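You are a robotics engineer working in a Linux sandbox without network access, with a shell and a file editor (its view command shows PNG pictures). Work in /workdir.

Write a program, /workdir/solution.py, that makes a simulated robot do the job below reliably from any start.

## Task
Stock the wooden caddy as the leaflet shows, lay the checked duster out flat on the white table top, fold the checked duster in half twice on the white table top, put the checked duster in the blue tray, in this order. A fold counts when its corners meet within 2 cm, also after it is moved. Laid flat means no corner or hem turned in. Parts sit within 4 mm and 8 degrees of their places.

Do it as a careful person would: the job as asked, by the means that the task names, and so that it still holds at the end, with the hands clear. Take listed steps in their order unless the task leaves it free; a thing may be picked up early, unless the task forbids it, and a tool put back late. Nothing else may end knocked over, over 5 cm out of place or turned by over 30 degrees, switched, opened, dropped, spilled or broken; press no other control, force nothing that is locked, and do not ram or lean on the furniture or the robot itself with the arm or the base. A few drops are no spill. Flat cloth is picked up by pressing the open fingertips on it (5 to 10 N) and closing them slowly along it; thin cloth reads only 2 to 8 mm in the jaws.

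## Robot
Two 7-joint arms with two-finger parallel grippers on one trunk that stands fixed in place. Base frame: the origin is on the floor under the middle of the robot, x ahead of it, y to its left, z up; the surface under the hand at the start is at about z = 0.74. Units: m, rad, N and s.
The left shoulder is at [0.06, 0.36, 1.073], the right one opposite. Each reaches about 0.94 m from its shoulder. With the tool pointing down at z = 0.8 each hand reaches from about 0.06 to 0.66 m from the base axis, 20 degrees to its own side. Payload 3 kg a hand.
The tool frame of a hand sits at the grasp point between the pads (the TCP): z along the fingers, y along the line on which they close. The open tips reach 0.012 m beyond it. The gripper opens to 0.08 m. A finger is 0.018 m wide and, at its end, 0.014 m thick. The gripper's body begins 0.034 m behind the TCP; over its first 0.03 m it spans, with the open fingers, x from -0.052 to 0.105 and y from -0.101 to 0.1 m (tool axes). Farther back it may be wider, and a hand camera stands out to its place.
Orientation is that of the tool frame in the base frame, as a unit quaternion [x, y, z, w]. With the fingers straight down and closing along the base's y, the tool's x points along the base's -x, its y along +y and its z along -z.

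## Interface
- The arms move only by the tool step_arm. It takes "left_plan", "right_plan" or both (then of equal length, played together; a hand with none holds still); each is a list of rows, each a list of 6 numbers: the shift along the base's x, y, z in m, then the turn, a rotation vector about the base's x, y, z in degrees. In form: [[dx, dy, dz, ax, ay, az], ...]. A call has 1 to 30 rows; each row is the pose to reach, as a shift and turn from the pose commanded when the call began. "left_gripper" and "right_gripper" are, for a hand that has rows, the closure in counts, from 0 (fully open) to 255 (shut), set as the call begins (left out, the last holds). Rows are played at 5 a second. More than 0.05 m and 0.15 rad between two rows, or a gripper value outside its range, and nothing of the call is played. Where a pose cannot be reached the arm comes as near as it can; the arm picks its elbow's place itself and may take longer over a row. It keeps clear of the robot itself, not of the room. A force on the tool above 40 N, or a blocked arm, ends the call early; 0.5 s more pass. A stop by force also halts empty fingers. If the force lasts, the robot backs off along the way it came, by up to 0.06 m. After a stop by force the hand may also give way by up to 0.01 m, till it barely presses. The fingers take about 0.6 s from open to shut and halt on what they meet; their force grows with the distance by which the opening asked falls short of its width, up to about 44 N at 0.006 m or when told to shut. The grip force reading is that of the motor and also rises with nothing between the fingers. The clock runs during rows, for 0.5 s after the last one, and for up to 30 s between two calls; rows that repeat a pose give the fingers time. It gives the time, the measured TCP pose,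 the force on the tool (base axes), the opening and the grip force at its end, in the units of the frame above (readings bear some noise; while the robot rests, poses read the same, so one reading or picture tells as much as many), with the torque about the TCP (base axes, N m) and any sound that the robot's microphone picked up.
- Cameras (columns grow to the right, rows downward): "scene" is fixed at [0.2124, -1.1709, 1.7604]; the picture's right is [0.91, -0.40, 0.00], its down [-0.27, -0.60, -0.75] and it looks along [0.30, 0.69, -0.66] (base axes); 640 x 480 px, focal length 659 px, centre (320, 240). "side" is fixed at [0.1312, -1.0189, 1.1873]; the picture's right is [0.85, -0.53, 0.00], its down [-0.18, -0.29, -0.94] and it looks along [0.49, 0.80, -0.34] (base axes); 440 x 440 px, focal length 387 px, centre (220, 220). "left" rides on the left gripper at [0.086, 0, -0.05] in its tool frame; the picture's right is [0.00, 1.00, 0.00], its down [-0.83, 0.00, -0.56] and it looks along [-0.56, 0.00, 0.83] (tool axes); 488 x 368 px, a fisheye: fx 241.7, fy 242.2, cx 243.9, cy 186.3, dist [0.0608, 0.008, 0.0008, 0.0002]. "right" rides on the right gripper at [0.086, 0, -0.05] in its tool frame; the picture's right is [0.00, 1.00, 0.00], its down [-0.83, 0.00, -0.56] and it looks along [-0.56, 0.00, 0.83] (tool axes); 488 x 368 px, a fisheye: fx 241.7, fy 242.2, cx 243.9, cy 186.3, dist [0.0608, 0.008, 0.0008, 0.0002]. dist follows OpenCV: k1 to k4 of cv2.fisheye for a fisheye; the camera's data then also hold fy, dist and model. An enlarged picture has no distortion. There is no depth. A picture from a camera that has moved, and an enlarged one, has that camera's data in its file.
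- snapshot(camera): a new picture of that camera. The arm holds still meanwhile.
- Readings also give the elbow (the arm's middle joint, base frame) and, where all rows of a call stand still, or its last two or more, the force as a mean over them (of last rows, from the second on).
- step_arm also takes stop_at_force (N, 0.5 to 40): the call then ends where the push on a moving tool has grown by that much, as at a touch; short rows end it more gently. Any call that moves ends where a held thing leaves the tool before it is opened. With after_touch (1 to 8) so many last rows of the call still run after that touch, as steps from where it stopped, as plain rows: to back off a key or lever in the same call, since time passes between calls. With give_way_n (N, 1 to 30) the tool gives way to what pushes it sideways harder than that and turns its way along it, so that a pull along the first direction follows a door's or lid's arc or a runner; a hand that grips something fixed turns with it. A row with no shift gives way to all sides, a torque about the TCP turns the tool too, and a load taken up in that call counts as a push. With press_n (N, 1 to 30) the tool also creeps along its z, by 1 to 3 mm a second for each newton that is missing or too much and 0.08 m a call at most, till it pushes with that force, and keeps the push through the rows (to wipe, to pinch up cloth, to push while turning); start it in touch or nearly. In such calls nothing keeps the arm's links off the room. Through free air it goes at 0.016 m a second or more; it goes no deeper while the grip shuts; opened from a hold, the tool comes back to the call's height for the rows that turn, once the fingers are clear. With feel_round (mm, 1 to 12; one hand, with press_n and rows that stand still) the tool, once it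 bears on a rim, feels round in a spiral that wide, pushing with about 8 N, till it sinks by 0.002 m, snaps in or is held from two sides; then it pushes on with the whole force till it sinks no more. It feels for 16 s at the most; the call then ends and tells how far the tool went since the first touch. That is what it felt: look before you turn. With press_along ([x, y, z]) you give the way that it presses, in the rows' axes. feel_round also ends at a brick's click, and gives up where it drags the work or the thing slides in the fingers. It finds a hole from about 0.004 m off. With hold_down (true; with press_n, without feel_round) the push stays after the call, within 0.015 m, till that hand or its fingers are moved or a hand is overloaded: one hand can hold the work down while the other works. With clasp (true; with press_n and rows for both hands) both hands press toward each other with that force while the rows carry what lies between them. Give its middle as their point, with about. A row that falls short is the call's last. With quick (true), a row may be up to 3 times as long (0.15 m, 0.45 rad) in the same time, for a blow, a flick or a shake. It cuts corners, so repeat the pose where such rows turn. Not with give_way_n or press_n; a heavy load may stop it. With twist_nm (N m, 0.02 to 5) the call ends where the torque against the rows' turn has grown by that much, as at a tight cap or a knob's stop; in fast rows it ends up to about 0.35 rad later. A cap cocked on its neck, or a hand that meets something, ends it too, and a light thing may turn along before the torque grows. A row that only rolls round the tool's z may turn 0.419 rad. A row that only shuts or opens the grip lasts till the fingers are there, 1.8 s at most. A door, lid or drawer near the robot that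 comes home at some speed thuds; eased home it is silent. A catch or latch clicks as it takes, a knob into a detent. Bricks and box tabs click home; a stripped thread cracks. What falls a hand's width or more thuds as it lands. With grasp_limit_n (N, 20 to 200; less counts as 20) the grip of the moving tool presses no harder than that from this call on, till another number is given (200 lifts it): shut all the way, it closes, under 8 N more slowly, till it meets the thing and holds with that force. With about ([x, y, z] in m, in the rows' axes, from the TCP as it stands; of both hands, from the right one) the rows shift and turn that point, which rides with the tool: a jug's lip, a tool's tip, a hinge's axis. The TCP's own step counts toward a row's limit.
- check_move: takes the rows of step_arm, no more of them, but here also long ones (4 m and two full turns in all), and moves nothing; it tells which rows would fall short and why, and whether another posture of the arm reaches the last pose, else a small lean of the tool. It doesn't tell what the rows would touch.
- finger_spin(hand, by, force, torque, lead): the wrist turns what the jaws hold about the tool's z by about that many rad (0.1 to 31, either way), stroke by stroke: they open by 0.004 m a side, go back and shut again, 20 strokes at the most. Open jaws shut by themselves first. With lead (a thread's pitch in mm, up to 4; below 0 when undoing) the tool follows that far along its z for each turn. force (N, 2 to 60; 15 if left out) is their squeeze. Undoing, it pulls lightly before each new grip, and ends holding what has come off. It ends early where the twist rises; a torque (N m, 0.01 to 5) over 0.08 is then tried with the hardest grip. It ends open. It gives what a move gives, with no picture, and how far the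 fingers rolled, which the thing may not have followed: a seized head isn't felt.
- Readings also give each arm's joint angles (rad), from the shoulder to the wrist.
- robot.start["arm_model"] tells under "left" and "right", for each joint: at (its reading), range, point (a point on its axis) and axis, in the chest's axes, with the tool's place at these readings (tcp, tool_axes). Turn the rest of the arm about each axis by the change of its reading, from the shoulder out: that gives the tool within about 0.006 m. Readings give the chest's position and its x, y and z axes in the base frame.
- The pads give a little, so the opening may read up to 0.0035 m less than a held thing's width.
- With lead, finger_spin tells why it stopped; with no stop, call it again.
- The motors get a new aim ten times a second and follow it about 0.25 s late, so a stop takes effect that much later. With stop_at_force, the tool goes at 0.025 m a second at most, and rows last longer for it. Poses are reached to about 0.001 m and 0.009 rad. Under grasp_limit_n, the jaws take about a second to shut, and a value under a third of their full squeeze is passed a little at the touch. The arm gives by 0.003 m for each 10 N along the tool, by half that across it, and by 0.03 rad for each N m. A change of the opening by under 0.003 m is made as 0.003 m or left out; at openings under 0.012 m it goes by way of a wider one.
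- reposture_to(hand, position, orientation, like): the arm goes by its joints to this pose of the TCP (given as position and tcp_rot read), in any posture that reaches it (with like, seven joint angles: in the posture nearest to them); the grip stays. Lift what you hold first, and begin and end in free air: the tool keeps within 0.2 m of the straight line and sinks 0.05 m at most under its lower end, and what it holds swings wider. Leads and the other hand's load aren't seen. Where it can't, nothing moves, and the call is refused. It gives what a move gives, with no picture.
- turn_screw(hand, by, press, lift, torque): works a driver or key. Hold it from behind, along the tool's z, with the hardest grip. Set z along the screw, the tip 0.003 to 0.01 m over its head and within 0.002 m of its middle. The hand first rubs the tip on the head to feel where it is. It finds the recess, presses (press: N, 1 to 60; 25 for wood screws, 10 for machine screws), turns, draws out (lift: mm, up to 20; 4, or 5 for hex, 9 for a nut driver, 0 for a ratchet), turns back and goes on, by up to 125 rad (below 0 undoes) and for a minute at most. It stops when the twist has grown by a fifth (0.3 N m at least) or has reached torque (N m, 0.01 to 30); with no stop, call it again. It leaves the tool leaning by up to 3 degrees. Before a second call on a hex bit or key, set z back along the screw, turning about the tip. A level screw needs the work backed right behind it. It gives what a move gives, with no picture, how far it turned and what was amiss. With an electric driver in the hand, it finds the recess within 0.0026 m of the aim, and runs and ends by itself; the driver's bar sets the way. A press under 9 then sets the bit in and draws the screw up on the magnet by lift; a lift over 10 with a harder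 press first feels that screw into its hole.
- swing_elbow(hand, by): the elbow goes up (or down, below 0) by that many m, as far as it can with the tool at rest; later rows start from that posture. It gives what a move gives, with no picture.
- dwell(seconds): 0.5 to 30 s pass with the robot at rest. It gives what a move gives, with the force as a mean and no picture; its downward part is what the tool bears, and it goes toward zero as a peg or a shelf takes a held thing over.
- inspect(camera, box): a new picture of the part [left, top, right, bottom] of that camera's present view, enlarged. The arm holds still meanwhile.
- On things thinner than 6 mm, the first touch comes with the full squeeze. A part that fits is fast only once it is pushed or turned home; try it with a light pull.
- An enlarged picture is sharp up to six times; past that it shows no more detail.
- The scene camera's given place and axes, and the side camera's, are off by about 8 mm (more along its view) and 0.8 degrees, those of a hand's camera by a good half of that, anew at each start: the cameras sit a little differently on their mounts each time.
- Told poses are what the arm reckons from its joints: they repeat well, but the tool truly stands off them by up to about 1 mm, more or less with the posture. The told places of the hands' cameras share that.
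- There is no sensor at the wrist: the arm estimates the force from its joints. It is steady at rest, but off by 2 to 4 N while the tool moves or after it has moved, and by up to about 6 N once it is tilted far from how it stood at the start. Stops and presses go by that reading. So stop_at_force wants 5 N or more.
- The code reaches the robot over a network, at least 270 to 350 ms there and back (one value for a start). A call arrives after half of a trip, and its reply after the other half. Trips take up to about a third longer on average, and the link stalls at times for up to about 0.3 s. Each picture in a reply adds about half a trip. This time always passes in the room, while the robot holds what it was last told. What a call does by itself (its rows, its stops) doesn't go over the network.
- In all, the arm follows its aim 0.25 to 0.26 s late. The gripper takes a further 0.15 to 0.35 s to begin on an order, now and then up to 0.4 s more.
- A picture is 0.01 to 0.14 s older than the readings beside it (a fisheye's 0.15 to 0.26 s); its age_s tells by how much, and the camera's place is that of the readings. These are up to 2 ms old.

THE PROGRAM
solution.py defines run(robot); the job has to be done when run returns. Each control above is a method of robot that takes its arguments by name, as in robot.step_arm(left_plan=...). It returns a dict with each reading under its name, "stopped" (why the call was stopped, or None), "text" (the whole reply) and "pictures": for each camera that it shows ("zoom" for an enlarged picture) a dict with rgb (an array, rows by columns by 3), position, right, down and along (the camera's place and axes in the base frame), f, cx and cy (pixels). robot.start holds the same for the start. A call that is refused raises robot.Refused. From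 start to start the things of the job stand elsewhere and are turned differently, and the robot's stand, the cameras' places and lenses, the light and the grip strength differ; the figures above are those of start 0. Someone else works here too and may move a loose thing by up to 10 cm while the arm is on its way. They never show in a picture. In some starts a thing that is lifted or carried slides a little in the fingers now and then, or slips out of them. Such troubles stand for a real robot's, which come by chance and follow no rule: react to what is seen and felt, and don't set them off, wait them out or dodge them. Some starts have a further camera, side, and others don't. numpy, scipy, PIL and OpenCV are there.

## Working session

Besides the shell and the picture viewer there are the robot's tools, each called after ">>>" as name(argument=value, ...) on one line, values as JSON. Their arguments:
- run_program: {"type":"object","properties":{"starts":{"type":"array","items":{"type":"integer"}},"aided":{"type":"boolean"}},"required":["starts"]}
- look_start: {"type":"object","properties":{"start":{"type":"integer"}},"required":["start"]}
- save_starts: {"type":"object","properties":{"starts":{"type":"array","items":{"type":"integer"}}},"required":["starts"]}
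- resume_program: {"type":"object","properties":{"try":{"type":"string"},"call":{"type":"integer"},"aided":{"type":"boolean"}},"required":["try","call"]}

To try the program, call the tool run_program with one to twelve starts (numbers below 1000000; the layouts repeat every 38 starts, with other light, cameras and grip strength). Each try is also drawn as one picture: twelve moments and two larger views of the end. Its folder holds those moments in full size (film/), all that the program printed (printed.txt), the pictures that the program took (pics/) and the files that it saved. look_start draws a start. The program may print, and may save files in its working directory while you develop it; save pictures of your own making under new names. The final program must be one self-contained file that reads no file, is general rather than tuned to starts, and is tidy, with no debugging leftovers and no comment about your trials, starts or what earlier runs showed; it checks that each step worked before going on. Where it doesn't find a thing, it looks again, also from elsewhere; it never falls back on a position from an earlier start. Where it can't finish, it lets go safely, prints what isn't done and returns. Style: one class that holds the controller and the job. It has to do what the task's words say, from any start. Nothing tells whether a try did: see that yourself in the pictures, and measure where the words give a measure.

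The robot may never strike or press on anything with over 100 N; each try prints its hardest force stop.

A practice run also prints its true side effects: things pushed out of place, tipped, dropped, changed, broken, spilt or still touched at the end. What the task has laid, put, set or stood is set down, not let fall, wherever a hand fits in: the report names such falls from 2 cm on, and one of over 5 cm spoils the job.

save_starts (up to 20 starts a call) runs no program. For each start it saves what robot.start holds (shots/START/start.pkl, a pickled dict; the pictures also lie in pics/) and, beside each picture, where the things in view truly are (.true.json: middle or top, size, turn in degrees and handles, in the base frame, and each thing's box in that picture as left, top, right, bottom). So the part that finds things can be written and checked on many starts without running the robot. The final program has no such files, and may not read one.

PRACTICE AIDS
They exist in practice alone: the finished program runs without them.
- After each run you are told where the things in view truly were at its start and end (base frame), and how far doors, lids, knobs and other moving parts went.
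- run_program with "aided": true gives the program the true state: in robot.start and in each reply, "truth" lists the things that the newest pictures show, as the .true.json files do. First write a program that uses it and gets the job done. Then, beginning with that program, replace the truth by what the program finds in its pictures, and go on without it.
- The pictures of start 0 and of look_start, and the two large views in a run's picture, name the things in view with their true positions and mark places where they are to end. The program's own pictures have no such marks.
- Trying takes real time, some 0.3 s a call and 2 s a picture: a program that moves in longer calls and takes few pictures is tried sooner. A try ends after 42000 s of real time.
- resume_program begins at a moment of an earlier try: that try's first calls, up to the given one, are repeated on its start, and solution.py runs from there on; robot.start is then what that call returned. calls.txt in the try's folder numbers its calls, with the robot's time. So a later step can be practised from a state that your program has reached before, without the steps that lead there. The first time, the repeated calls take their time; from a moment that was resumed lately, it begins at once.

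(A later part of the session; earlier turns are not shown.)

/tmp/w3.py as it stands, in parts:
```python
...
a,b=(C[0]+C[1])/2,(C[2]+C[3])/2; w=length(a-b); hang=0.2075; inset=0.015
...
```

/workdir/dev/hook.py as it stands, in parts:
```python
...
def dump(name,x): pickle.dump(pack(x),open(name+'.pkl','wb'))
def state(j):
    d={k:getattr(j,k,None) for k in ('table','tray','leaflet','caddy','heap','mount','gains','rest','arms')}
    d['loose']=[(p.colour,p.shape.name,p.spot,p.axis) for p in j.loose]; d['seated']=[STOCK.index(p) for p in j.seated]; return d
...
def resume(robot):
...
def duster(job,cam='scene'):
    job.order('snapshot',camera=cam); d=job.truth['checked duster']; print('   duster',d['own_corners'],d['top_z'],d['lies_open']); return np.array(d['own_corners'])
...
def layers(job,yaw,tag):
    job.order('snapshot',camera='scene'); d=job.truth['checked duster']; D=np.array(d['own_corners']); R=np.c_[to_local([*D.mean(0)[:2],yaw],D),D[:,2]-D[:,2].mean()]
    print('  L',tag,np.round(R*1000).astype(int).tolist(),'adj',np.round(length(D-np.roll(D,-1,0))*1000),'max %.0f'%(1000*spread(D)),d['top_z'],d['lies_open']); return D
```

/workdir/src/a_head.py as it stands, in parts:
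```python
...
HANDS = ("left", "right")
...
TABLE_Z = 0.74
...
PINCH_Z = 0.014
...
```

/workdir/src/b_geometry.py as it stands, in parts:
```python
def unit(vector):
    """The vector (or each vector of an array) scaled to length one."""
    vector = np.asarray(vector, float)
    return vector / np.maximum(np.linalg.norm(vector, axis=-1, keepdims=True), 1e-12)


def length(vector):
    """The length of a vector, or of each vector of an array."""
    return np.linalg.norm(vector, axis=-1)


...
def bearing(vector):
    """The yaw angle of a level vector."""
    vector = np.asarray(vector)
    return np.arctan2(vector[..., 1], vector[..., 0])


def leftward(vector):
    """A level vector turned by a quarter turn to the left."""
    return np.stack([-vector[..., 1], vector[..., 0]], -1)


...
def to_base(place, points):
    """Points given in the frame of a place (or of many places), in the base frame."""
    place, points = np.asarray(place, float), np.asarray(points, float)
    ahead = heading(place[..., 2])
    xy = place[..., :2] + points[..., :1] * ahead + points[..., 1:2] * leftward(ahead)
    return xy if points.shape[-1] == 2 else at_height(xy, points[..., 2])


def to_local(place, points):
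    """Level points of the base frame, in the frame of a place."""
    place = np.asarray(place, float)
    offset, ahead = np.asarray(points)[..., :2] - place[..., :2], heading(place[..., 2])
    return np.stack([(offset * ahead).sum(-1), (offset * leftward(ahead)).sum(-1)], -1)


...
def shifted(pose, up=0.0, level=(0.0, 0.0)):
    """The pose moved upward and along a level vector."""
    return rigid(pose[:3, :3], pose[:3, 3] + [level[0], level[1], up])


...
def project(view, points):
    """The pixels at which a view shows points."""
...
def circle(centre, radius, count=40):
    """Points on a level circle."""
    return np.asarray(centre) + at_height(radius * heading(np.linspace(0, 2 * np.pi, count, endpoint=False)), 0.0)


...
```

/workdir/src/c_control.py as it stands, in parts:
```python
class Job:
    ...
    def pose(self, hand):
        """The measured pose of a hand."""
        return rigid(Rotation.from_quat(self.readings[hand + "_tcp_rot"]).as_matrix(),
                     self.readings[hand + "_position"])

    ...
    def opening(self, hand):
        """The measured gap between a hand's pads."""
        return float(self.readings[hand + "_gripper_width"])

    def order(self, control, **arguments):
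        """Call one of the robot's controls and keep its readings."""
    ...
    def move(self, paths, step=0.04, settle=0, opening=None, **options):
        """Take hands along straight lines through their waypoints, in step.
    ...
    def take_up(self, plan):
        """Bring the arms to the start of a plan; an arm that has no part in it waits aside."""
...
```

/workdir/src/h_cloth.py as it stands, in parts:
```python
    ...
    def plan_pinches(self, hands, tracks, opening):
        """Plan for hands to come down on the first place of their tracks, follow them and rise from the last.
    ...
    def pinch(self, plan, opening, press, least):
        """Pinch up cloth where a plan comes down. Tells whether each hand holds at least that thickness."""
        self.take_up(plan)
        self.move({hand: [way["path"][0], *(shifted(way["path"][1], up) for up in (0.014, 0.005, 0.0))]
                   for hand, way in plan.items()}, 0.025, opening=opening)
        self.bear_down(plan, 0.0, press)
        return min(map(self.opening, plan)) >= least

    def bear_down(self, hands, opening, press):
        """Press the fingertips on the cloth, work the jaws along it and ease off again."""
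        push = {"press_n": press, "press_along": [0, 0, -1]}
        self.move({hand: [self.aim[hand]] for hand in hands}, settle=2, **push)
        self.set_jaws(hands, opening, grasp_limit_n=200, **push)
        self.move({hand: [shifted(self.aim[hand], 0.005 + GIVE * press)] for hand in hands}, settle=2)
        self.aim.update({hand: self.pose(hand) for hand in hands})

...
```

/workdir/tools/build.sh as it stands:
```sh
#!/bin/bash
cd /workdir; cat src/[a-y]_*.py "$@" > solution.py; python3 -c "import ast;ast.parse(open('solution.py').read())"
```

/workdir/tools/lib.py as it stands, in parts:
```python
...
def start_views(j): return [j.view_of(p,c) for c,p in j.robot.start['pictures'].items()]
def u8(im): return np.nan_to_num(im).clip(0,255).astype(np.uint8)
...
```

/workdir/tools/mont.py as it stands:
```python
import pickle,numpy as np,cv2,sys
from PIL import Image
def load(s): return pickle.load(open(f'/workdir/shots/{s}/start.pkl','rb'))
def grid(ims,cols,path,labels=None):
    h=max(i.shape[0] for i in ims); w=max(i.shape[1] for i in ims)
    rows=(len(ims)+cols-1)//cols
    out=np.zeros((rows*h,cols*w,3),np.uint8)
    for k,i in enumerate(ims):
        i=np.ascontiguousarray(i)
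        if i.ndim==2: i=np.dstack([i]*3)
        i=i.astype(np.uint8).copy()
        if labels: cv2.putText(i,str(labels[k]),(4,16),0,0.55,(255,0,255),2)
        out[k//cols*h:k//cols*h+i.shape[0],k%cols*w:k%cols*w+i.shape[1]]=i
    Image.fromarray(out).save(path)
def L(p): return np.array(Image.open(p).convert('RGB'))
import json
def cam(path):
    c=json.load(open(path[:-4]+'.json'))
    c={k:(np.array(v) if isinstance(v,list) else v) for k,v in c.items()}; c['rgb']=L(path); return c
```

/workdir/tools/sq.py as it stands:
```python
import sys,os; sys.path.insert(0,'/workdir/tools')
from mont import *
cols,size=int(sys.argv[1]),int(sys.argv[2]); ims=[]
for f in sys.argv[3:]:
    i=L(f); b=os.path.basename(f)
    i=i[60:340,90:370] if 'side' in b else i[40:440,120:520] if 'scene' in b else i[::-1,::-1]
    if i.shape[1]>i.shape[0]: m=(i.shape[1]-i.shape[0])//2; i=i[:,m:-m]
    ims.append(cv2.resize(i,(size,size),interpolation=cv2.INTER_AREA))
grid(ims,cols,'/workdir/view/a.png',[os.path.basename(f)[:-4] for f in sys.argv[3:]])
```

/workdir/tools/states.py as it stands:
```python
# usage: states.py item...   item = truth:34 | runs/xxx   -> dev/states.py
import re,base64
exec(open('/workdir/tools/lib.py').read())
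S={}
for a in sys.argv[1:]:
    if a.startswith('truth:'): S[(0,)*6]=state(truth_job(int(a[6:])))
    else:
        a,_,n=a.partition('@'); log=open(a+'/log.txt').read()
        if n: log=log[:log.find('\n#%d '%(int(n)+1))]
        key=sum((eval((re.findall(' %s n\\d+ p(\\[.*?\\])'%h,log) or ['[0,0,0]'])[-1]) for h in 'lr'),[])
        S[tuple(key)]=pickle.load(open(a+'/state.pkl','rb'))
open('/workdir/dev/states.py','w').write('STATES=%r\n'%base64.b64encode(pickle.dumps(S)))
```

View /workdir/view/a.png

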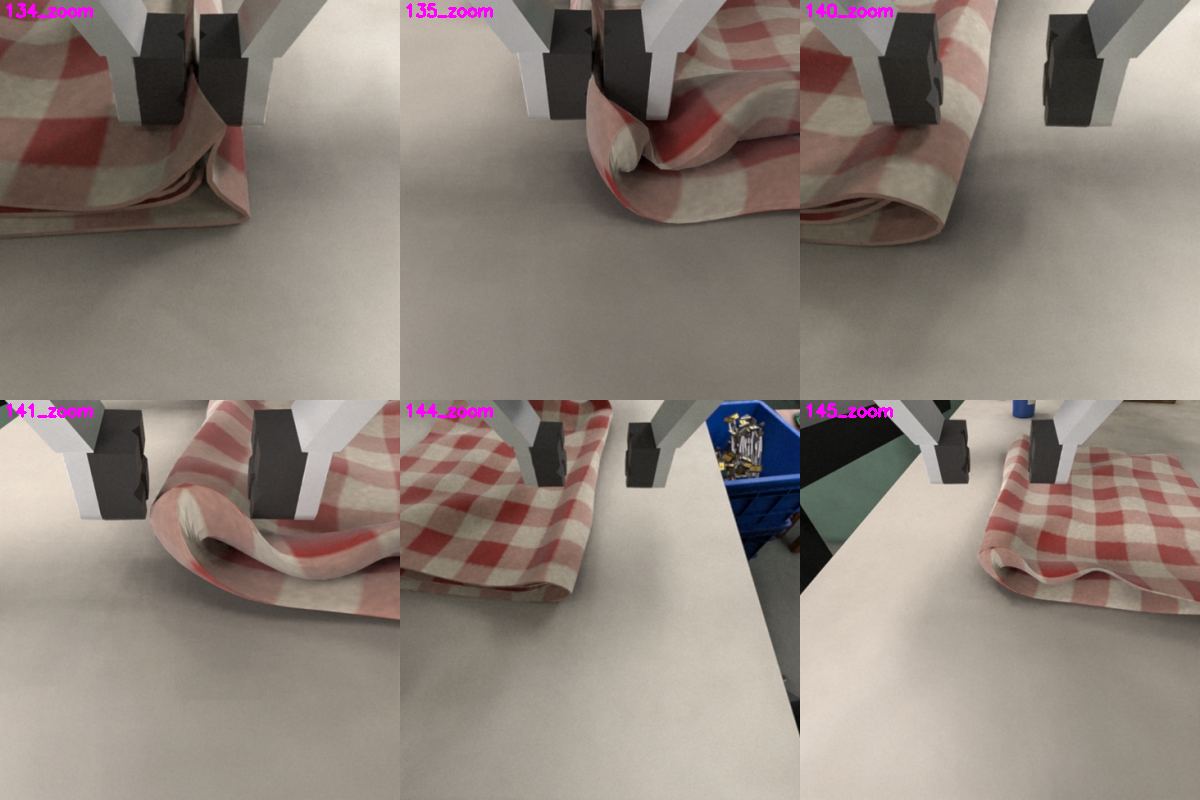

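```bash
cd /workdir && cat > dev/c7.py <<'E'
def run(robot):
    job=resume(robot)
    def pics():
        for h in HANDS: job.order('inspect',camera=h,box=[144,98,344,298])
    try:
        D=duster(job); a,b=(D[0,:2]+D[3,:2])/2,(D[1,:2]+D[2,:2])/2   # carry edge at a (near the robot)
        Lc=length(a-b); w=0.204; yaw=bearing(a-b)%(2*np.pi); m=0.031; inset=0.016; op=0.046; hang=Lc-m
        hold=np.array([*to_base([*a,yaw],[-m,w/2]),yaw]); end=np.array([0.50,-0.01,np.pi+0.35]); z0=TABLE_Z+PINCH_Z
        top=TABLE_Z+hang+0.005; r=Lc/2-m
        def row(x,z,e=None): e=end if e is None else e; return [*to_base(e,[x,0,e[2]]),z]
        rows=np.array([[*hold,z0+0.004],row(-0.2*hang,z0+0.6*hang,hold),row(-0.4*hang,top,hold),row(m+0.04,top),row(m+0.03,top-0.035),row(m-0.06,top-0.1),row(-r-0.04,z0+r),row(-r+0.02,z0+r),row(-0.25*r,z0+0.55*r),row(0,z0+0.02)])
        def tr(rows): return [np.c_[to_base(rows[:,:3],[0,s*(w/2-inset)]),rows[:,2]+np.pi/2,rows[:,3]] for s in (-1,1)]
        plan=job.plan_pinches(HANDS,tr(rows),op)
        layers(job,hold[2],'before')
        print('pinch',job.pinch(plan,op,20,0.0015)); layers(job,hold[2],'pinched'); pics()
        job.move({hand: way["path"][2:5] for hand, way in plan.items()}, 0.03, settle=3); layers(job,end[2],'hang'); pics()
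        job.move({hand: way["path"][5:9] for hand, way in plan.items()}, 0.02); D=layers(job,end[2],'half')
        for h in HANDS: job.order('inspect',camera=h,box=[0,0,488,368])
        off=(D[1,:2]+D[2,:2])/2-to_base(end,[m,-w/2]); print('off',to_local([0,0,end[2]],off))
        job.move({hand: [shifted(p,0,off) for p in way["path"][9:11]] for hand, way in plan.items()}, 0.02); layers(job,end[2],'over'); pics()
    except Exception: traceback.print_exc(file=sys.stdout)
    dump('state',state(job))
E
tools/build.sh dev/hook.py dev/states.py dev/c7.py
cat > tools/last.sh <<'E'
#!/bin/bash
cd /workdir; r=$(ls -d runs/* | tail -1); echo $r; grep -v "${3:-snap\|insp}" $r/log.txt | cut -c1-200; tail -1 $r/calls.txt; python3 tools/sq.py ${1:-4} ${2:-320} $(ls $r/pics/*zoom*.png)
E
chmod +x tools/last.sh
```

```text
(no output)
```

>>> resume_program(try="024_start34", call=92, aided=true)

```text
start 34: the program ran to its end; ended at 216 s after 23 calls; force stops 0; side effects: sk cloth is still touched; picture: runs/032_start34/film.png
truly, at the start (base frame, m): wooden caddy middle [0.583, 0.498, 0.78], turned -84.0 degrees; white sleeving spool middle [0.422, 0.678, 0.762], turned 2.0 degrees; red sleeving spool middle [0.338, 0.407, 0.762], turned 130.0 degrees; yellow sleeving spool middle [0.523, 0.293, 0.762], turned 134.0 degrees; green sleeving spool middle [0.435, 0.422, 0.762], turned 30.0 degrees; blue terminal pot middle [0.426, 0.219, 0.764], turned 130.0 degrees; red terminal pot middle [0.356, 0.329, 0.764], turned -94.0 degrees; yellow terminal pot middle [0.347, 0.612, 0.764], turned -7.0 degrees; amber tape roll middle [0.303, 0.492, 0.749], turned 161.0 degrees; amber tape roll middle [0.389, 0.544, 0.749], turned -90.0 degrees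; amber tape roll middle [0.62, 0.704, 0.749], turned -160.0 degrees; checked duster middle [0.631, 0.011, 0.766], its own corners [[0.51, 0.058, 0.741], [0.594, 0.01, 0.741], [0.739, -0.057, 0.741], [0.566, -0.049, 0.743]], 21% lying open; white table top top [0.691, 0.121, 0.74], turned -77.0 degrees; tray top [0.722, -0.334, 0.744], turned -72.0 degrees
truly, at the end (base frame, m): wooden caddy middle [0.583, 0.498, 0.78], turned -84.0 degrees; white sleeving spool middle [0.422, 0.678, 0.762], turned 2.0 degrees; red sleeving spool middle [0.338, 0.407, 0.762], turned 130.0 degrees; yellow sleeving spool middle [0.523, 0.293, 0.762], turned 134.0 degrees; green sleeving spool middle [0.435, 0.422, 0.762], turned 30.0 degrees; blue terminal pot middle [0.424, 0.219, 0.764], turned 130.0 degrees; red terminal pot middle [0.356, 0.329, 0.764], turned -94.0 degrees; yellow terminal pot middle [0.347, 0.612, 0.764], turned -7.0 degrees; amber tape roll middle [0.303, 0.492, 0.749], turned 161.0 degrees; amber tape roll middle [0.389, 0.544, 0.749], turned -90.0 degrees; amber tape roll middle [0.62, 0.704, 0.749], turned -160.0 degrees; checked duster middle [0.583, -0.012, 0.751], its own corners [[0.618, -0.044, 0.743], [0.55, 0.034, 0.741], [0.503, 0.095, 0.75], [0.544, 0.072, 0.749]], 24% lying open; white table top top [0.691, 0.121, 0.74], turned -77.0 degrees; tray top [0.722, -0.339, 0.744], turned -73.0 degrees; blue tray middle [0.722, -0.339, 0.757], turned -73.0 degrees
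```

```bash
cd /workdir && tools/last.sh
```

```text
runs/032_start34
   duster [[0.443, 0.036, 0.741], [0.71, 0.196, 0.741], [0.711, 0.204, 0.745], [0.443, 0.046, 0.744]] 0.755 0.5
  L before [[158, 4, -2], [-153, 3, -2], [-158, -3, 2], [153, -4, 1]] adj [311.   9. 311.  10.] max 316 0.755 0.5
#3 182.2/3 repo  l n0 p[0.4779, 0.0434, 0.838] f[0.0, 1.6, 1.7] w0.0398 dq 0.01 
#4 185.7/5 repo  r n0 p[0.5658, -0.1046, 0.8374] f[1.3, -1.6, 0.4] w0.0394 dq 0.01 
#5 188.1/7 step  l n6 p[0.478, 0.0431, 0.7579] f[-1.4, 2.0, 1.2] w0.0456 r n6 p[0.5664, -0.1049, 0.7578] f[1.8, -0.1, -0.3] w0.0464  
#6 190.1/12 step  l n3 p[0.479, 0.0423, 0.7546] f[-3.3, 3.6, 19.1] w0.0456 r n3 p[0.5683, -0.104, 0.7557] f[-0.8, -1.7, 17.4] w0.046  press_n 
#7 195.9/31 step  l n1 p[0.4798, 0.0415, 0.7545] f[-0.7, 2.1, 19.9] w0.0074 r n1 p[0.569, -0.1045, 0.7557] f[-1.1, -2.1, 20.3] w0.0039  press_n 
#8 197.9/36 step  l n3 p[0.4785, 0.0435, 0.7611] f[0.1, 2.0, 1.0] w0.0023 r n3 p[0.566, -0.1043, 0.762] f[0.4, -1.0, -1.0] w0.0039  
pinch True
  L pinched [[159, 7, -1], [-144, 0, -1], [-147, -6, 3], [132, -2, -1]] adj [303.   8. 279.  28.] max 307 0.767 0.47
#12 204.7/59 step  l n21 p[0.4032, 0.0459, 1.0256] f[0.5, 0.6, 0.1] w0.0023 r n21 p[0.4631, -0.1158, 1.0252] f[0.7, -0.3, -1.8] w0.0039  
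  L hang [[24, 127, 37], [-34, 6, -99], [-8, -66, -97], [18, -67, 158]] adj [191.  76. 256. 229.] max 272 1.029 0.12
#16 210.8/80 step  l n19 p[0.5685, 0.1065, 0.8785] f[1.0, 1.9, 0.7] w0.0023 r n19 p[0.6275, -0.0552, 0.878] f[0.3, -0.6, -2.4] w0.0039  
  L half [[-25, 110, -28], [12, 15, -30], [37, -59, -21], [-24, -65, 80]] adj [102.  79. 118. 206.] max 206 0.882 0.22
off [-0.0805  0.0408]
  MOVED checked duster [0.585, 0.001, 0.78] [0.583, -0.012, 0.751] None None tilt None
#20 214.7/94 step  l n7 p[0.5592, 0.06, 0.7742] f[-0.2, 1.1, 1.7] w0.0023 r n7 p[0.6186, -0.1016, 0.775] f[1.2, 0.0, -0.4] w0.0039  
  L over [[-32, 100, -3], [5, 4, -5], [29, -70, 4], [-2, -34, 3]] adj [103.  78.  47. 138.] max 181 0.782 0.24
115 216.1 s inspect
```

View /workdir/view/a.png

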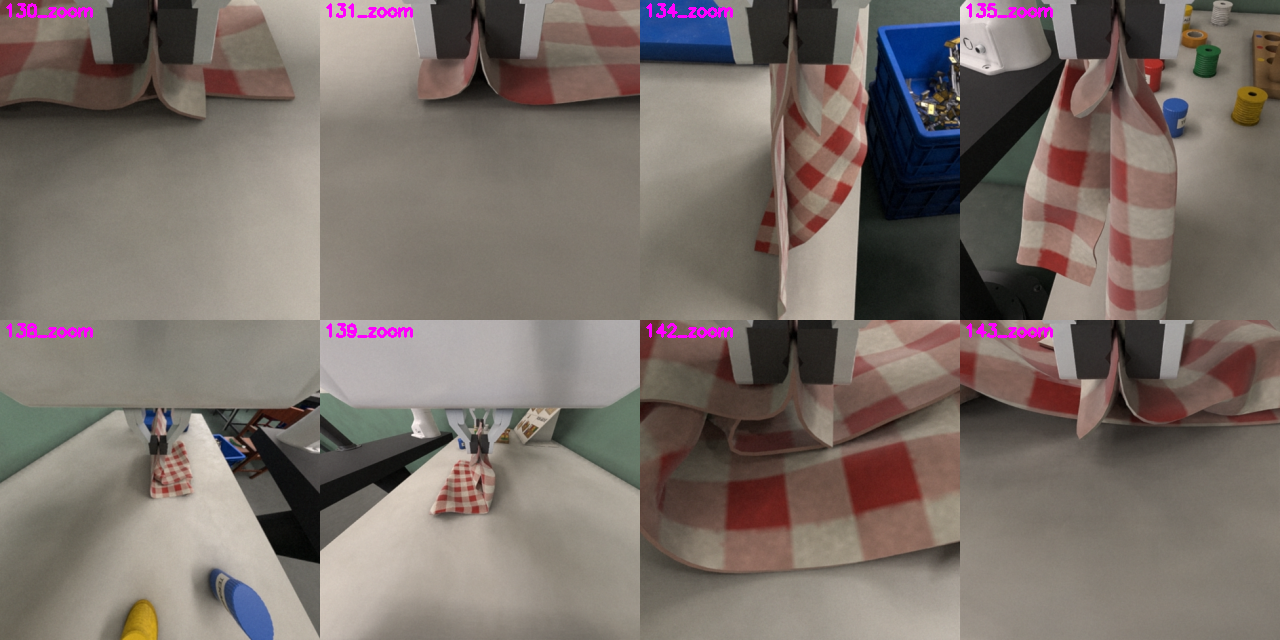

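```bash
cd /workdir && cat > dev/c6.py <<'E'
def run(robot):
    job=resume(robot)
    def cor():
        job.order('snapshot',camera='scene'); return np.array(job.truth['checked duster']['own_corners'])[:,:2]
    try:
        h='left'
        for op,press,off,inset,turn in TRIALS:
            D=cor(); a=D.mean(0); e=unit(D[1]-D[0]); n=-leftward(e)
            p=a+n*inset+e*off
            plan=job.plan_pinches([h],[np.array([[*p,bearing(-n)+turn,TABLE_Z+PINCH_Z+0.004]])],op)
            job.pinch(plan,op,press,0); w=job.opening(h); B=cor()
            job.move({h:[shifted(job.aim[h],0.02)]},0.02); w2=job.opening(h)
            job.order('inspect',camera=h,box=[154,108,334,288])
            job.move({h:[plan[h]['path'][1]]},0.01)
            job.bear_down([h],op,press)
            job.move({h:[shifted(job.aim[h],0.05)]},0.03); C=cor()
            f=lambda X:np.round(((X-D)@e)[[0,3,1,2]]*1000)
            print('T',op,press,off,inset,turn,'w',w,w2,f(B),f(C))
    except Exception: traceback.print_exc(file=sys.stdout)
TRIALS=[(0.07,10,-0.105,0.02,0),(0.07,10,0.105,0.02,0),(0.07,10,0,0.02,0),(0.07,20,-0.055,0.02,0),(0.07,20,0.055,0.02,0),(0.046,10,-0.122,0.033,0.785),(0.046,10,0.122,0.033,-0.785),(0.046,10,-0.03,0.033,0.785),(0.046,10,0.04,0.033,-0.785),(0.03,10,-0.08,0.028,0.785),(0.03,10,0.08,0.028,-0.785)]
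E
tools/build.sh dev/hook.py dev/states.py dev/c6.py
```

```text
(no output)
```

>>> resume_program(try="024_start34", call=92, aided=true)

```text
start 34: the program ran to its end; ended at 424 s after 165 calls; force stops 0; side effects: none; picture: runs/033_start34/film.png
truly, at the start (base frame, m): wooden caddy middle [0.583, 0.498, 0.78], turned -84.0 degrees; white sleeving spool middle [0.422, 0.678, 0.762], turned 2.0 degrees; red sleeving spool middle [0.338, 0.407, 0.762], turned 130.0 degrees; yellow sleeving spool middle [0.523, 0.293, 0.762], turned 134.0 degrees; green sleeving spool middle [0.435, 0.422, 0.762], turned 30.0 degrees; blue terminal pot middle [0.426, 0.219, 0.764], turned 130.0 degrees; red terminal pot middle [0.356, 0.329, 0.764], turned -94.0 degrees; yellow terminal pot middle [0.347, 0.612, 0.764], turned -7.0 degrees; amber tape roll middle [0.303, 0.492, 0.749], turned 161.0 degrees; amber tape roll middle [0.389, 0.544, 0.749], turned -90.0 degrees; amber tape roll middle [0.62, 0.704, 0.749], turned -160.0 degrees; checked duster middle [0.631, 0.011, 0.766], its own corners [[0.51, 0.058, 0.741], [0.594, 0.01, 0.741], [0.739, -0.057, 0.741], [0.566, -0.049, 0.743]], 21% lying open; white table top top [0.691, 0.121, 0.74], turned -77.0 degrees; tray top [0.722, -0.334, 0.744], turned -72.0 degrees
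truly, at the end (base frame, m): wooden caddy middle [0.583, 0.498, 0.78], turned -84.0 degrees; white sleeving spool middle [0.422, 0.678, 0.762], turned 2.0 degrees; red sleeving spool middle [0.338, 0.407, 0.762], turned 130.0 degrees; yellow sleeving spool middle [0.523, 0.293, 0.762], turned 134.0 degrees; green sleeving spool middle [0.435, 0.422, 0.762], turned 30.0 degrees; blue terminal pot middle [0.424, 0.219, 0.764], turned 130.0 degrees; red terminal pot middle [0.356, 0.329, 0.764], turned -94.0 degrees; yellow terminal pot middle [0.347, 0.612, 0.764], turned -7.0 degrees; amber tape roll middle [0.303, 0.492, 0.749], turned 161.0 degrees; amber tape roll middle [0.389, 0.544, 0.749], turned -90.0 degrees; amber tape roll middle [0.62, 0.704, 0.749], turned -160.0 degrees; checked duster middle [0.594, 0.091, 0.744], its own corners [[0.417, 0.087, 0.741], [0.647, 0.254, 0.741], [0.658, 0.261, 0.746], [0.422, 0.1, 0.744]], 48% lying open; white table top top [0.691, 0.121, 0.74], turned -77.0 degrees; tray top [0.722, -0.339, 0.744], turned -73.0 degrees; caddy leaflet middle [0.807, 0.61, 0.873], turned -80.0 degrees
```

```bash
cd /workdir && tools/last.sh 4 320 '^#'
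```

```text
runs/033_start34
  MOVED checked duster [0.627, 0.035, 0.743] [0.61, 0.036, 0.744] None None tilt None
T 0.07 10 -0.105 0.02 0 w 0.0039 0.0039 [ 40.  33. -28. -29.] [  2.  -0. -16. -18.]
  MOVED checked duster [0.616, 0.037, 0.743] [0.624, 0.052, 0.744] None None tilt None
T 0.07 10 0.105 0.02 0 w 0.0039 0.0039 [ 16.  18. -28. -29.] [18. 18. -1.  4.]
T 0.07 10 0 0.02 0 w 0.0043 0.0043 [ 27.  37. -30. -39.] [-5.  2.  8.  2.]
T 0.07 20 -0.055 0.02 0 w 0.0043 0.0043 [ 23.  27. -21. -21.] [-3. -6.  2.  5.]
T 0.07 20 0.055 0.02 0 w 0.0035 0.0035 [ 24.  25. -34. -39.] [ 11.  12. -20.  -3.]
T 0.046 10 -0.122 0.033 0.785 w 0.002 0.002 [-6. -4.  2.  2.] [ 2. -1.  2.  2.]
T 0.046 10 0.122 0.033 -0.785 w 0.0027 0.0027 [-1. -4.  6. -2.] [-3. -6. -2.  0.]
T 0.046 10 -0.03 0.033 0.785 w 0.002 0.002 [ 1.  7. -3. -9.] [-7.  3.  3. -5.]
T 0.046 10 0.04 0.033 -0.785 w 0.0031 0.0031 [ -4.  -4. -11. -13.] [-8. -8. -4. -3.]
T 0.03 10 -0.08 0.028 0.785 w 0.0 0.0 [-10.  -8.   1.   1.] [-4. -3.  2.  2.]
T 0.03 10 0.08 0.028 -0.785 w 0.0027 0.0027 [ 0.  0. -2. -7.] [ 0. -1. -1. -3.]
257 424.1 s snapshot
```

View /workdir/view/a.png

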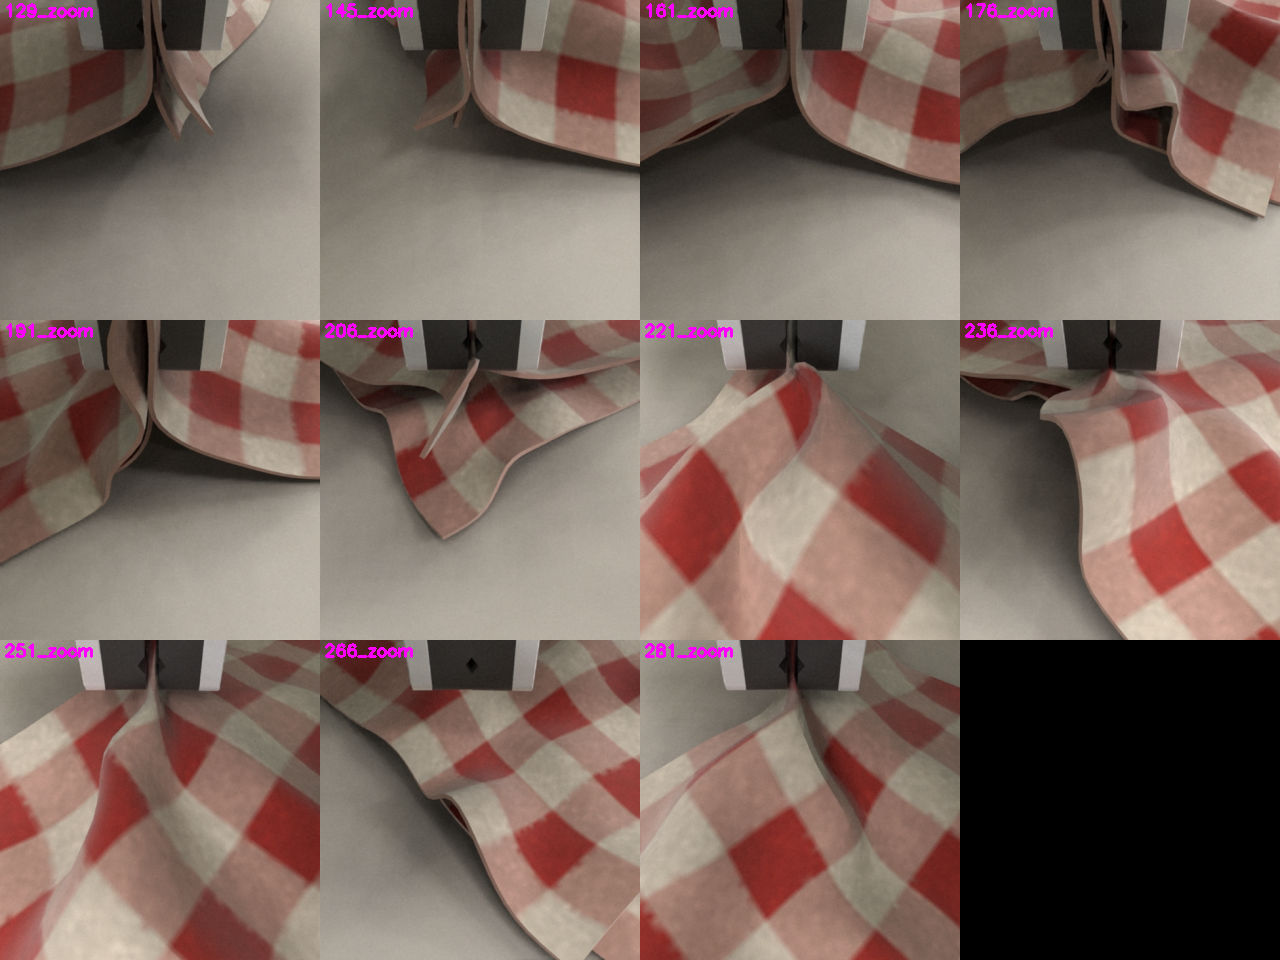

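```bash
cd /workdir && sed -i 's/m=0.031; inset=0.016; op=0.046/m=0.046; inset=0.018; op=0.07/; s/job.pinch(plan,op,20,/job.pinch(plan,op,10,/' dev/c7.py && tools/build.sh dev/hook.py dev/states.py dev/c7.py
```

```text
(no output)
```

>>> resume_program(try="024_start34", call=92, aided=true)

```text
start 34: the program ran to its end; ended at 215 s after 23 calls; force stops 0; side effects: sk cloth is still touched; picture: runs/034_start34/film.png
truly, at the start (base frame, m): wooden caddy middle [0.583, 0.498, 0.78], turned -84.0 degrees; white sleeving spool middle [0.422, 0.678, 0.762], turned 2.0 degrees; red sleeving spool middle [0.338, 0.407, 0.762], turned 130.0 degrees; yellow sleeving spool middle [0.523, 0.293, 0.762], turned 134.0 degrees; green sleeving spool middle [0.435, 0.422, 0.762], turned 30.0 degrees; blue terminal pot middle [0.426, 0.219, 0.764], turned 130.0 degrees; red terminal pot middle [0.356, 0.329, 0.764], turned -94.0 degrees; yellow terminal pot middle [0.347, 0.612, 0.764], turned -7.0 degrees; amber tape roll middle [0.303, 0.492, 0.749], turned 161.0 degrees; amber tape roll middle [0.389, 0.544, 0.749], turned -90.0 degrees; amber tape roll middle [0.62, 0.704, 0.749], turned -160.0 degrees; checked duster middle [0.631, 0.011, 0.766], its own corners [[0.51, 0.058, 0.741], [0.594, 0.01, 0.741], [0.739, -0.057, 0.741], [0.566, -0.049, 0.743]], 21% lying open; white table top top [0.691, 0.121, 0.74], turned -77.0 degrees; tray top [0.722, -0.334, 0.744], turned -72.0 degrees
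truly, at the end (base frame, m): wooden caddy middle [0.583, 0.498, 0.78], turned -84.0 degrees; white sleeving spool middle [0.422, 0.678, 0.762], turned 2.0 degrees; red sleeving spool middle [0.338, 0.407, 0.762], turned 130.0 degrees; yellow sleeving spool middle [0.523, 0.293, 0.762], turned 134.0 degrees; green sleeving spool middle [0.435, 0.422, 0.762], turned 30.0 degrees; blue terminal pot middle [0.424, 0.219, 0.764], turned 130.0 degrees; red terminal pot middle [0.356, 0.329, 0.764], turned -94.0 degrees; yellow terminal pot middle [0.347, 0.612, 0.764], turned -7.0 degrees; amber tape roll middle [0.303, 0.492, 0.749], turned 161.0 degrees; amber tape roll middle [0.389, 0.544, 0.749], turned -90.0 degrees; amber tape roll middle [0.62, 0.704, 0.749], turned -160.0 degrees; checked duster middle [0.544, 0.0, 0.752], its own corners [[0.501, 0.079, 0.743], [0.442, 0.049, 0.751], [0.453, 0.092, 0.745], [0.48, 0.086, 0.749]], 24% lying open; white table top top [0.691, 0.121, 0.74], turned -77.0 degrees; tray top [0.722, -0.339, 0.744], turned -73.0 degrees; blue tray middle [0.722, -0.339, 0.757], turned -73.0 degrees
```

```bash
cd /workdir && tools/last.sh
```

```text
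runs/034_start34
   duster [[0.443, 0.036, 0.741], [0.71, 0.196, 0.741], [0.711, 0.204, 0.745], [0.443, 0.046, 0.744]] 0.755 0.5
  L before [[158, 4, -2], [-153, 3, -2], [-158, -3, 2], [153, -4, 1]] adj [311.   9. 311.  10.] max 316 0.755 0.5
#3 182.2/2 repo  l n0 p[0.492, 0.0489, 0.8383] f[0.1, 1.6, 1.8] w0.0398 dq 0.00 
#4 185.7/4 repo  r n0 p[0.5774, -0.0948, 0.8379] f[1.2, -1.3, 0.6] w0.0394 dq 0.01 
#5 188.1/6 step  l n6 p[0.4924, 0.049, 0.7582] f[-1.2, 2.0, 1.5] w0.0698 r n6 p[0.5779, -0.0948, 0.758] f[1.7, 0.1, -0.3] w0.0694  
#6 189.6/9 step  l n3 p[0.4924, 0.0487, 0.7547] f[-1.0, 3.4, 11.3] w0.0698 r n3 p[0.579, -0.0949, 0.7557] f[0.5, -0.2, 11.2] w0.0694  press_n 
  MOVED checked duster [0.627, 0.035, 0.742] [0.611, 0.025, 0.745] None None tilt None
#7 195.4/29 step  l n1 p[0.4929, 0.0484, 0.7548] f[0.1, 1.8, 10.9] w0.0043 r n1 p[0.5793, -0.0952, 0.7558] f[-1.1, -2.1, 9.0] w0.0039  press_n 
#8 196.8/34 step  l n3 p[0.4917, 0.0493, 0.7612] f[-0.8, 1.2, 2.3] w0.0043 r n3 p[0.5784, -0.095, 0.7615] f[0.6, 0.2, -0.8] w0.0039  
pinch True
  L pinched [[132, 7, -1], [-126, 1, -1], [-129, -4, 3], [122, -4, -1]] adj [258.   7. 251.  15.] max 262 0.782 0.42
#12 203.5/63 step  l n21 p[0.3905, 0.0395, 1.0104] f[1.5, 1.1, 1.1] w0.0043 r n21 p[0.4477, -0.1186, 1.0106] f[0.5, -0.7, -2.4] w0.0039  
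  L hang [[5, 3, 103], [4, 19, -118], [-14, -11, -104], [5, -11, 121]] adj [222.  38. 226.  23.] max 241 1.029 0.05
#16 209.7/92 step  l n19 p[0.5552, 0.1002, 0.8636] f[0.2, 1.8, 0.2] w0.0039 r n19 p[0.6122, -0.0589, 0.8641] f[0.8, -0.6, -1.4] w0.0039  
  L half [[-52, 3, 31], [64, 22, -37], [40, -15, -43], [-51, -10, 49]] adj [136.  45. 130.  22.] max 147 0.882 0.25
off [-0.0235  0.0091]
  MOVED checked duster [0.568, 0.014, 0.789] [0.544, 0.0, 0.752] None None tilt None
#20 213.6/113 step  l n7 p[0.4961, 0.068, 0.7748] f[0.2, 0.2, 0.9] w0.0039 r n7 p[0.5527, -0.0897, 0.7747] f[0.8, -0.6, -0.6] w0.0039  
  L over [[-31, 9, -4], [35, 17, 4], [10, -20, -2], [-14, -5, 2]] adj [67. 45. 28. 23.] max 67 0.793 0.24
115 215.0 s inspect
```

View /workdir/view/a.png

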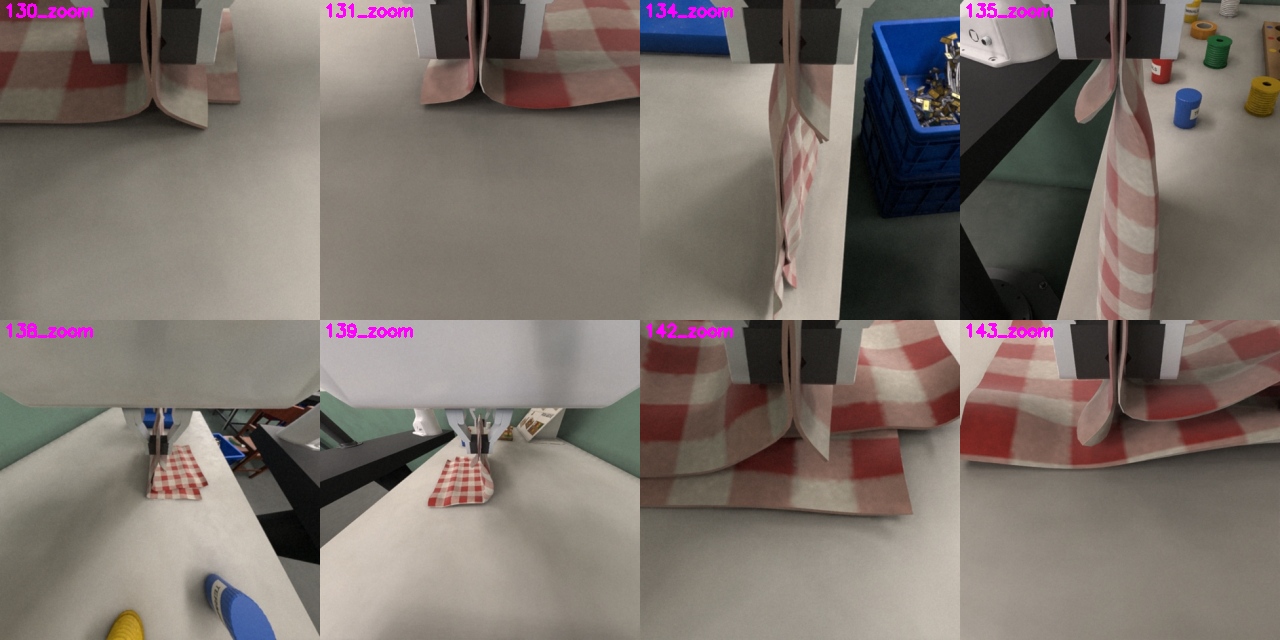

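```bash
cd /workdir && cat > dev/c8.py <<'E'
def run(robot):
    job=resume(robot)
    def pics(b=[144,98,344,298]):
        for h in HANDS: job.order('inspect',camera=h,box=b)
    try:
        D=duster(job); a,b=(D[0,:2]+D[3,:2])/2,(D[1,:2]+D[2,:2])/2
        Lc=length(a-b); w=0.204; yaw=bearing(b-a); z0=TABLE_Z+PINCH_Z
        now=np.array([*to_base([*a,yaw],[0,-w/2]),yaw]); goal=np.array([*to_base(job.table,[-0.352-0.022,-0.06]),job.table[2]]); print(now,goal)
        rows=np.array([[*now,z0+0.004],[*goal,z0+0.004]])
        plan=job.plan_pinches(HANDS,[np.c_[to_base(rows[:,:3],[0.07,s*(w/2-0.025)]),rows[:,2]+np.pi/2,rows[:,3]] for s in (1,-1)],0.05)
        layers(job,now[2],'before'); job.take_up(plan)
        job.move({hand: [way["path"][0], *(shifted(way["path"][1], up) for up in (0.014, 0.005, 0.0))] for hand, way in plan.items()}, 0.025, opening=0.05)
        push={"press_n":8,"press_along":[0,0,-1]}
        job.move({h:[job.aim[h]] for h in HANDS},settle=2,**push)
        job.move({h:[shifted(w_['path'][2],job.aim[h][2,3]-z0-0.004)] for h,w_ in plan.items()},0.01,**push); layers(job,goal[2],'slid')
        job.move({h:[shifted(job.aim[h],0.06)] for h in HANDS},0.02,settle=2); job.aim={h:job.pose(h) for h in HANDS}
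        D=layers(job,goal[2],'free'); print(to_local(goal,D)); pics([0,0,488,368]); job.order('inspect',camera='scene',box=[0,100,440,430])
    except Exception: traceback.print_exc(file=sys.stdout)
    dump('state',state(job))
E
tools/build.sh dev/hook.py dev/states.py dev/c8.py
```

```text
(no output)
```

>>> resume_program(try="024_start34", call=92, aided=true)

```text
start 34: the program ran to its end; ended at 199 s after 13 calls; force stops 0; side effects: none; picture: runs/035_start34/film.png
truly, at the start (base frame, m): wooden caddy middle [0.583, 0.498, 0.78], turned -84.0 degrees; white sleeving spool middle [0.422, 0.678, 0.762], turned 2.0 degrees; red sleeving spool middle [0.338, 0.407, 0.762], turned 130.0 degrees; yellow sleeving spool middle [0.523, 0.293, 0.762], turned 134.0 degrees; green sleeving spool middle [0.435, 0.422, 0.762], turned 30.0 degrees; blue terminal pot middle [0.426, 0.219, 0.764], turned 130.0 degrees; red terminal pot middle [0.356, 0.329, 0.764], turned -94.0 degrees; yellow terminal pot middle [0.347, 0.612, 0.764], turned -7.0 degrees; amber tape roll middle [0.303, 0.492, 0.749], turned 161.0 degrees; amber tape roll middle [0.389, 0.544, 0.749], turned -90.0 degrees; amber tape roll middle [0.62, 0.704, 0.749], turned -160.0 degrees; checked duster middle [0.631, 0.011, 0.766], its own corners [[0.51, 0.058, 0.741], [0.594, 0.01, 0.741], [0.739, -0.057, 0.741], [0.566, -0.049, 0.743]], 21% lying open; white table top top [0.691, 0.121, 0.74], turned -77.0 degrees; tray top [0.722, -0.334, 0.744], turned -72.0 degrees
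truly, at the end (base frame, m): wooden caddy middle [0.583, 0.498, 0.78], turned -84.0 degrees; white sleeving spool middle [0.422, 0.678, 0.762], turned 2.0 degrees; red sleeving spool middle [0.338, 0.407, 0.762], turned 130.0 degrees; yellow sleeving spool middle [0.523, 0.293, 0.762], turned 134.0 degrees; green sleeving spool middle [0.435, 0.422, 0.762], turned 30.0 degrees; blue terminal pot middle [0.424, 0.219, 0.764], turned 130.0 degrees; red terminal pot middle [0.356, 0.329, 0.764], turned -94.0 degrees; yellow terminal pot middle [0.347, 0.612, 0.764], turned -7.0 degrees; amber tape roll middle [0.303, 0.492, 0.749], turned 161.0 degrees; amber tape roll middle [0.389, 0.544, 0.749], turned -90.0 degrees; amber tape roll middle [0.62, 0.704, 0.749], turned -160.0 degrees; checked duster middle [0.492, 0.016, 0.742], its own corners [[0.32, 0.075, 0.727], [0.622, 0.144, 0.741], [0.625, 0.151, 0.744], [0.32, 0.084, 0.732]], 51% lying open; white table top top [0.691, 0.121, 0.74], turned -77.0 degrees; tray top [0.722, -0.339, 0.744], turned -73.0 degrees; blue tray middle [0.722, -0.339, 0.757], turned -73.0 degrees
```

```bash
cd /workdir && tools/last.sh 3 420
```

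```text
runs/035_start34
   duster [[0.443, 0.036, 0.741], [0.71, 0.196, 0.741], [0.711, 0.204, 0.745], [0.443, 0.046, 0.744]] 0.755 0.5
[ 0.4951 -0.0467  0.5363] [ 0.3401 -0.0216  0.2269]
  L before [[-158, -4, -2], [153, -3, -2], [158, 3, 2], [-153, 4, 1]] adj [311.   9. 311.  10.] max 316 0.755 0.5
#3 182.2/3 repo  l n0 p[0.5159, 0.0554, 0.8378] f[0.1, 1.4, 1.8] w0.0398 dq 0.01 
#4 185.7/4 repo  r n0 p[0.5953, -0.077, 0.8376] f[1.2, -1.1, -0.3] w0.0394 dq 0.01 
#5 188.1/7 step  l n6 p[0.5164, 0.0551, 0.7584] f[-1.2, 2.1, 1.8] w0.0495 r n6 p[0.5955, -0.0769, 0.7582] f[1.8, 0.0, -0.4] w0.0495  
#6 189.5/10 step  l n3 p[0.5162, 0.055, 0.7549] f[-0.2, 1.5, 4.6] w0.0495 r n3 p[0.5956, -0.0771, 0.7555] f[1.0, -1.3, 7.4] w0.0495  press_n 
  MOVED checked duster [0.627, 0.035, 0.743] [0.492, 0.016, 0.742] None None tilt None
#7 193.9/24 step  l n18 p[0.3918, 0.0691, 0.755] f[1.0, 1.7, 6.1] w0.0495 r n18 p[0.4271, -0.0807, 0.7557] f[3.1, -3.0, 8.8] w0.0495  press_n 
  L slid [[-158, -4, -6], [154, -4, 0], [159, 2, 3], [-155, 5, 5]] adj [312.   9. 314.  14.] max 318 0.753 0.5
#9 196.6/30 step  l n6 p[0.3911, 0.0697, 0.8117] f[0.9, 1.3, 1.8] w0.0495 r n6 p[0.4248, -0.081, 0.8115] f[0.9, 0.3, -2.2] w0.0495  
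  L free [[-157, -3, -9], [153, -4, 5], [158, 2, 8], [-154, 5, -4]] adj [310.   8. 313.  10.] max 315 0.753 0.51
[[0.0022 0.0986]
 [0.3119 0.0979]
 [0.3164 0.1041]
 [0.0042 0.1074]]
105 198.5 s inspect
```

View /workdir/view/a.png

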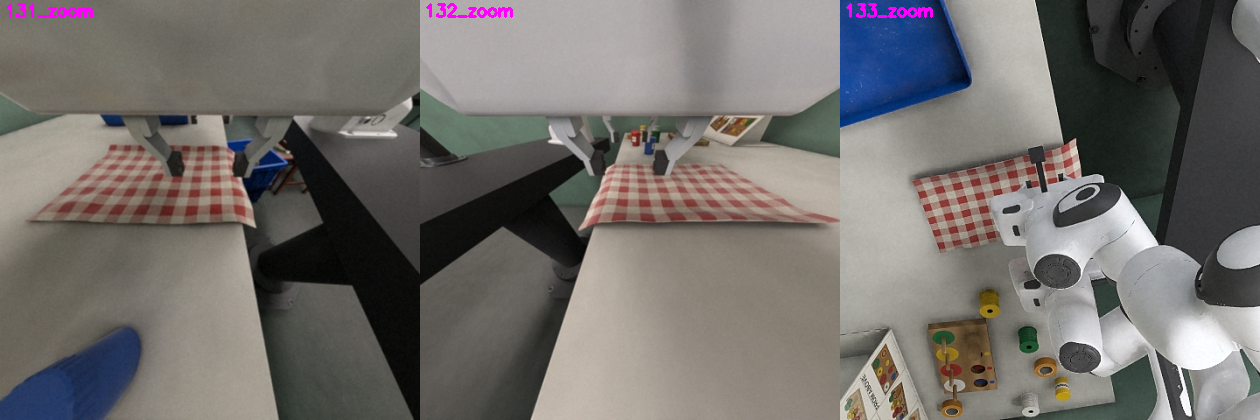

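```bash
cd /workdir && cat tools/truth.py | head -30; cat > /tmp/p1.py <<'E'
exec(open('/workdir/tools/lib.py').read())
ims=[]
for s in (0,34,3,12):
    j=job(s)
    for v in start_views(j):
        if v['camera'] not in ('scene','side'): continue
        im=u8(v['whole']).copy()
        for x,z,c in ((0.17,0.74,(255,0,0)),(0.2,0.74,(0,255,0)),(0.14,0.74,(0,0,255))):
            p=project(v,np.array([[x,y,z] for y in np.arange(-0.6,0.61,0.02)]))
            for k,q in enumerate(p.astype(int)): cv2.circle(im,tuple(map(int,q)),2 if k%5==0 else 0,c,-1)
        ims.append(cv2.resize(im,(480,360)))
ims=ims[:6]; cv2.imwrite('/workdir/view/a.png',np.vstack([np.hstack(ims[:3]),np.hstack(ims[3:6])])[...,::-1])
E
python3 /tmp/p1.py; cat /tmp/w3.py | head -20
```

```text
import json,pickle,numpy as np
def load(s): return pickle.load(open(f'/workdir/shots/{s}/start.pkl','rb'))
def things(s):
    T={}
    for c in load(s)['pictures']:
        for t in json.load(open(f'/workdir/shots/{s}/pics/000_{c}.true.json'))['things']:
            T[(t['name'],tuple(t.get('centre',t.get('top'))))]=t
    return list(T.values())
def get(T,n):
    r=[t for t in T if t['name']==n]; return r[0] if r else None
def tframe(T):
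    t=get(T,'white table top'); a=np.radians(t['yaw']+90)
    R=np.array([[np.cos(a),-np.sin(a),0],[np.sin(a),np.cos(a),0],[0,0,1]])
    return np.array([*t['top'][:2],0]),R
exec(open('/workdir/tools/lib.py').read())
j=truth_job(34); C=to_base([0.62,0,0.2],rectangle((0.155,0.2075))); C=np.roll(C,1,0)
a,b=(C[0]+C[1])/2,(C[2]+C[3])/2; w=length(a-b); hang=0.2075; inset=0.015
holds=[np.array([*(a+b)/2,bearing(a-b)+s*np.pi/2]) for s in (1,-1)]
P=np.array([[0,w/2-inset,np.pi/2],[0,inset-w/2,np.pi/2]])
t=time.time(); plan,end=j.plan_lay(holds,P,hang,w,0.08,np.array([[-0.02,0],[0.02-hang,0]]),0.048); print(time.time()-t)
holds=[to_base(end,[-hang/2,0,end[2]+s*np.pi/2]) for s in (1,-1)]; w,hang=hang,w/2; inset=0.02
P=np.array([[0,w/2-inset,np.pi/2],[0,inset-w/2,np.pi/2]])
t=time.time(); plan,end=j.plan_lay(holds,P,hang,w,0.08,np.array([[-0.02,0]]),0.048); print(time.time()-t)
```

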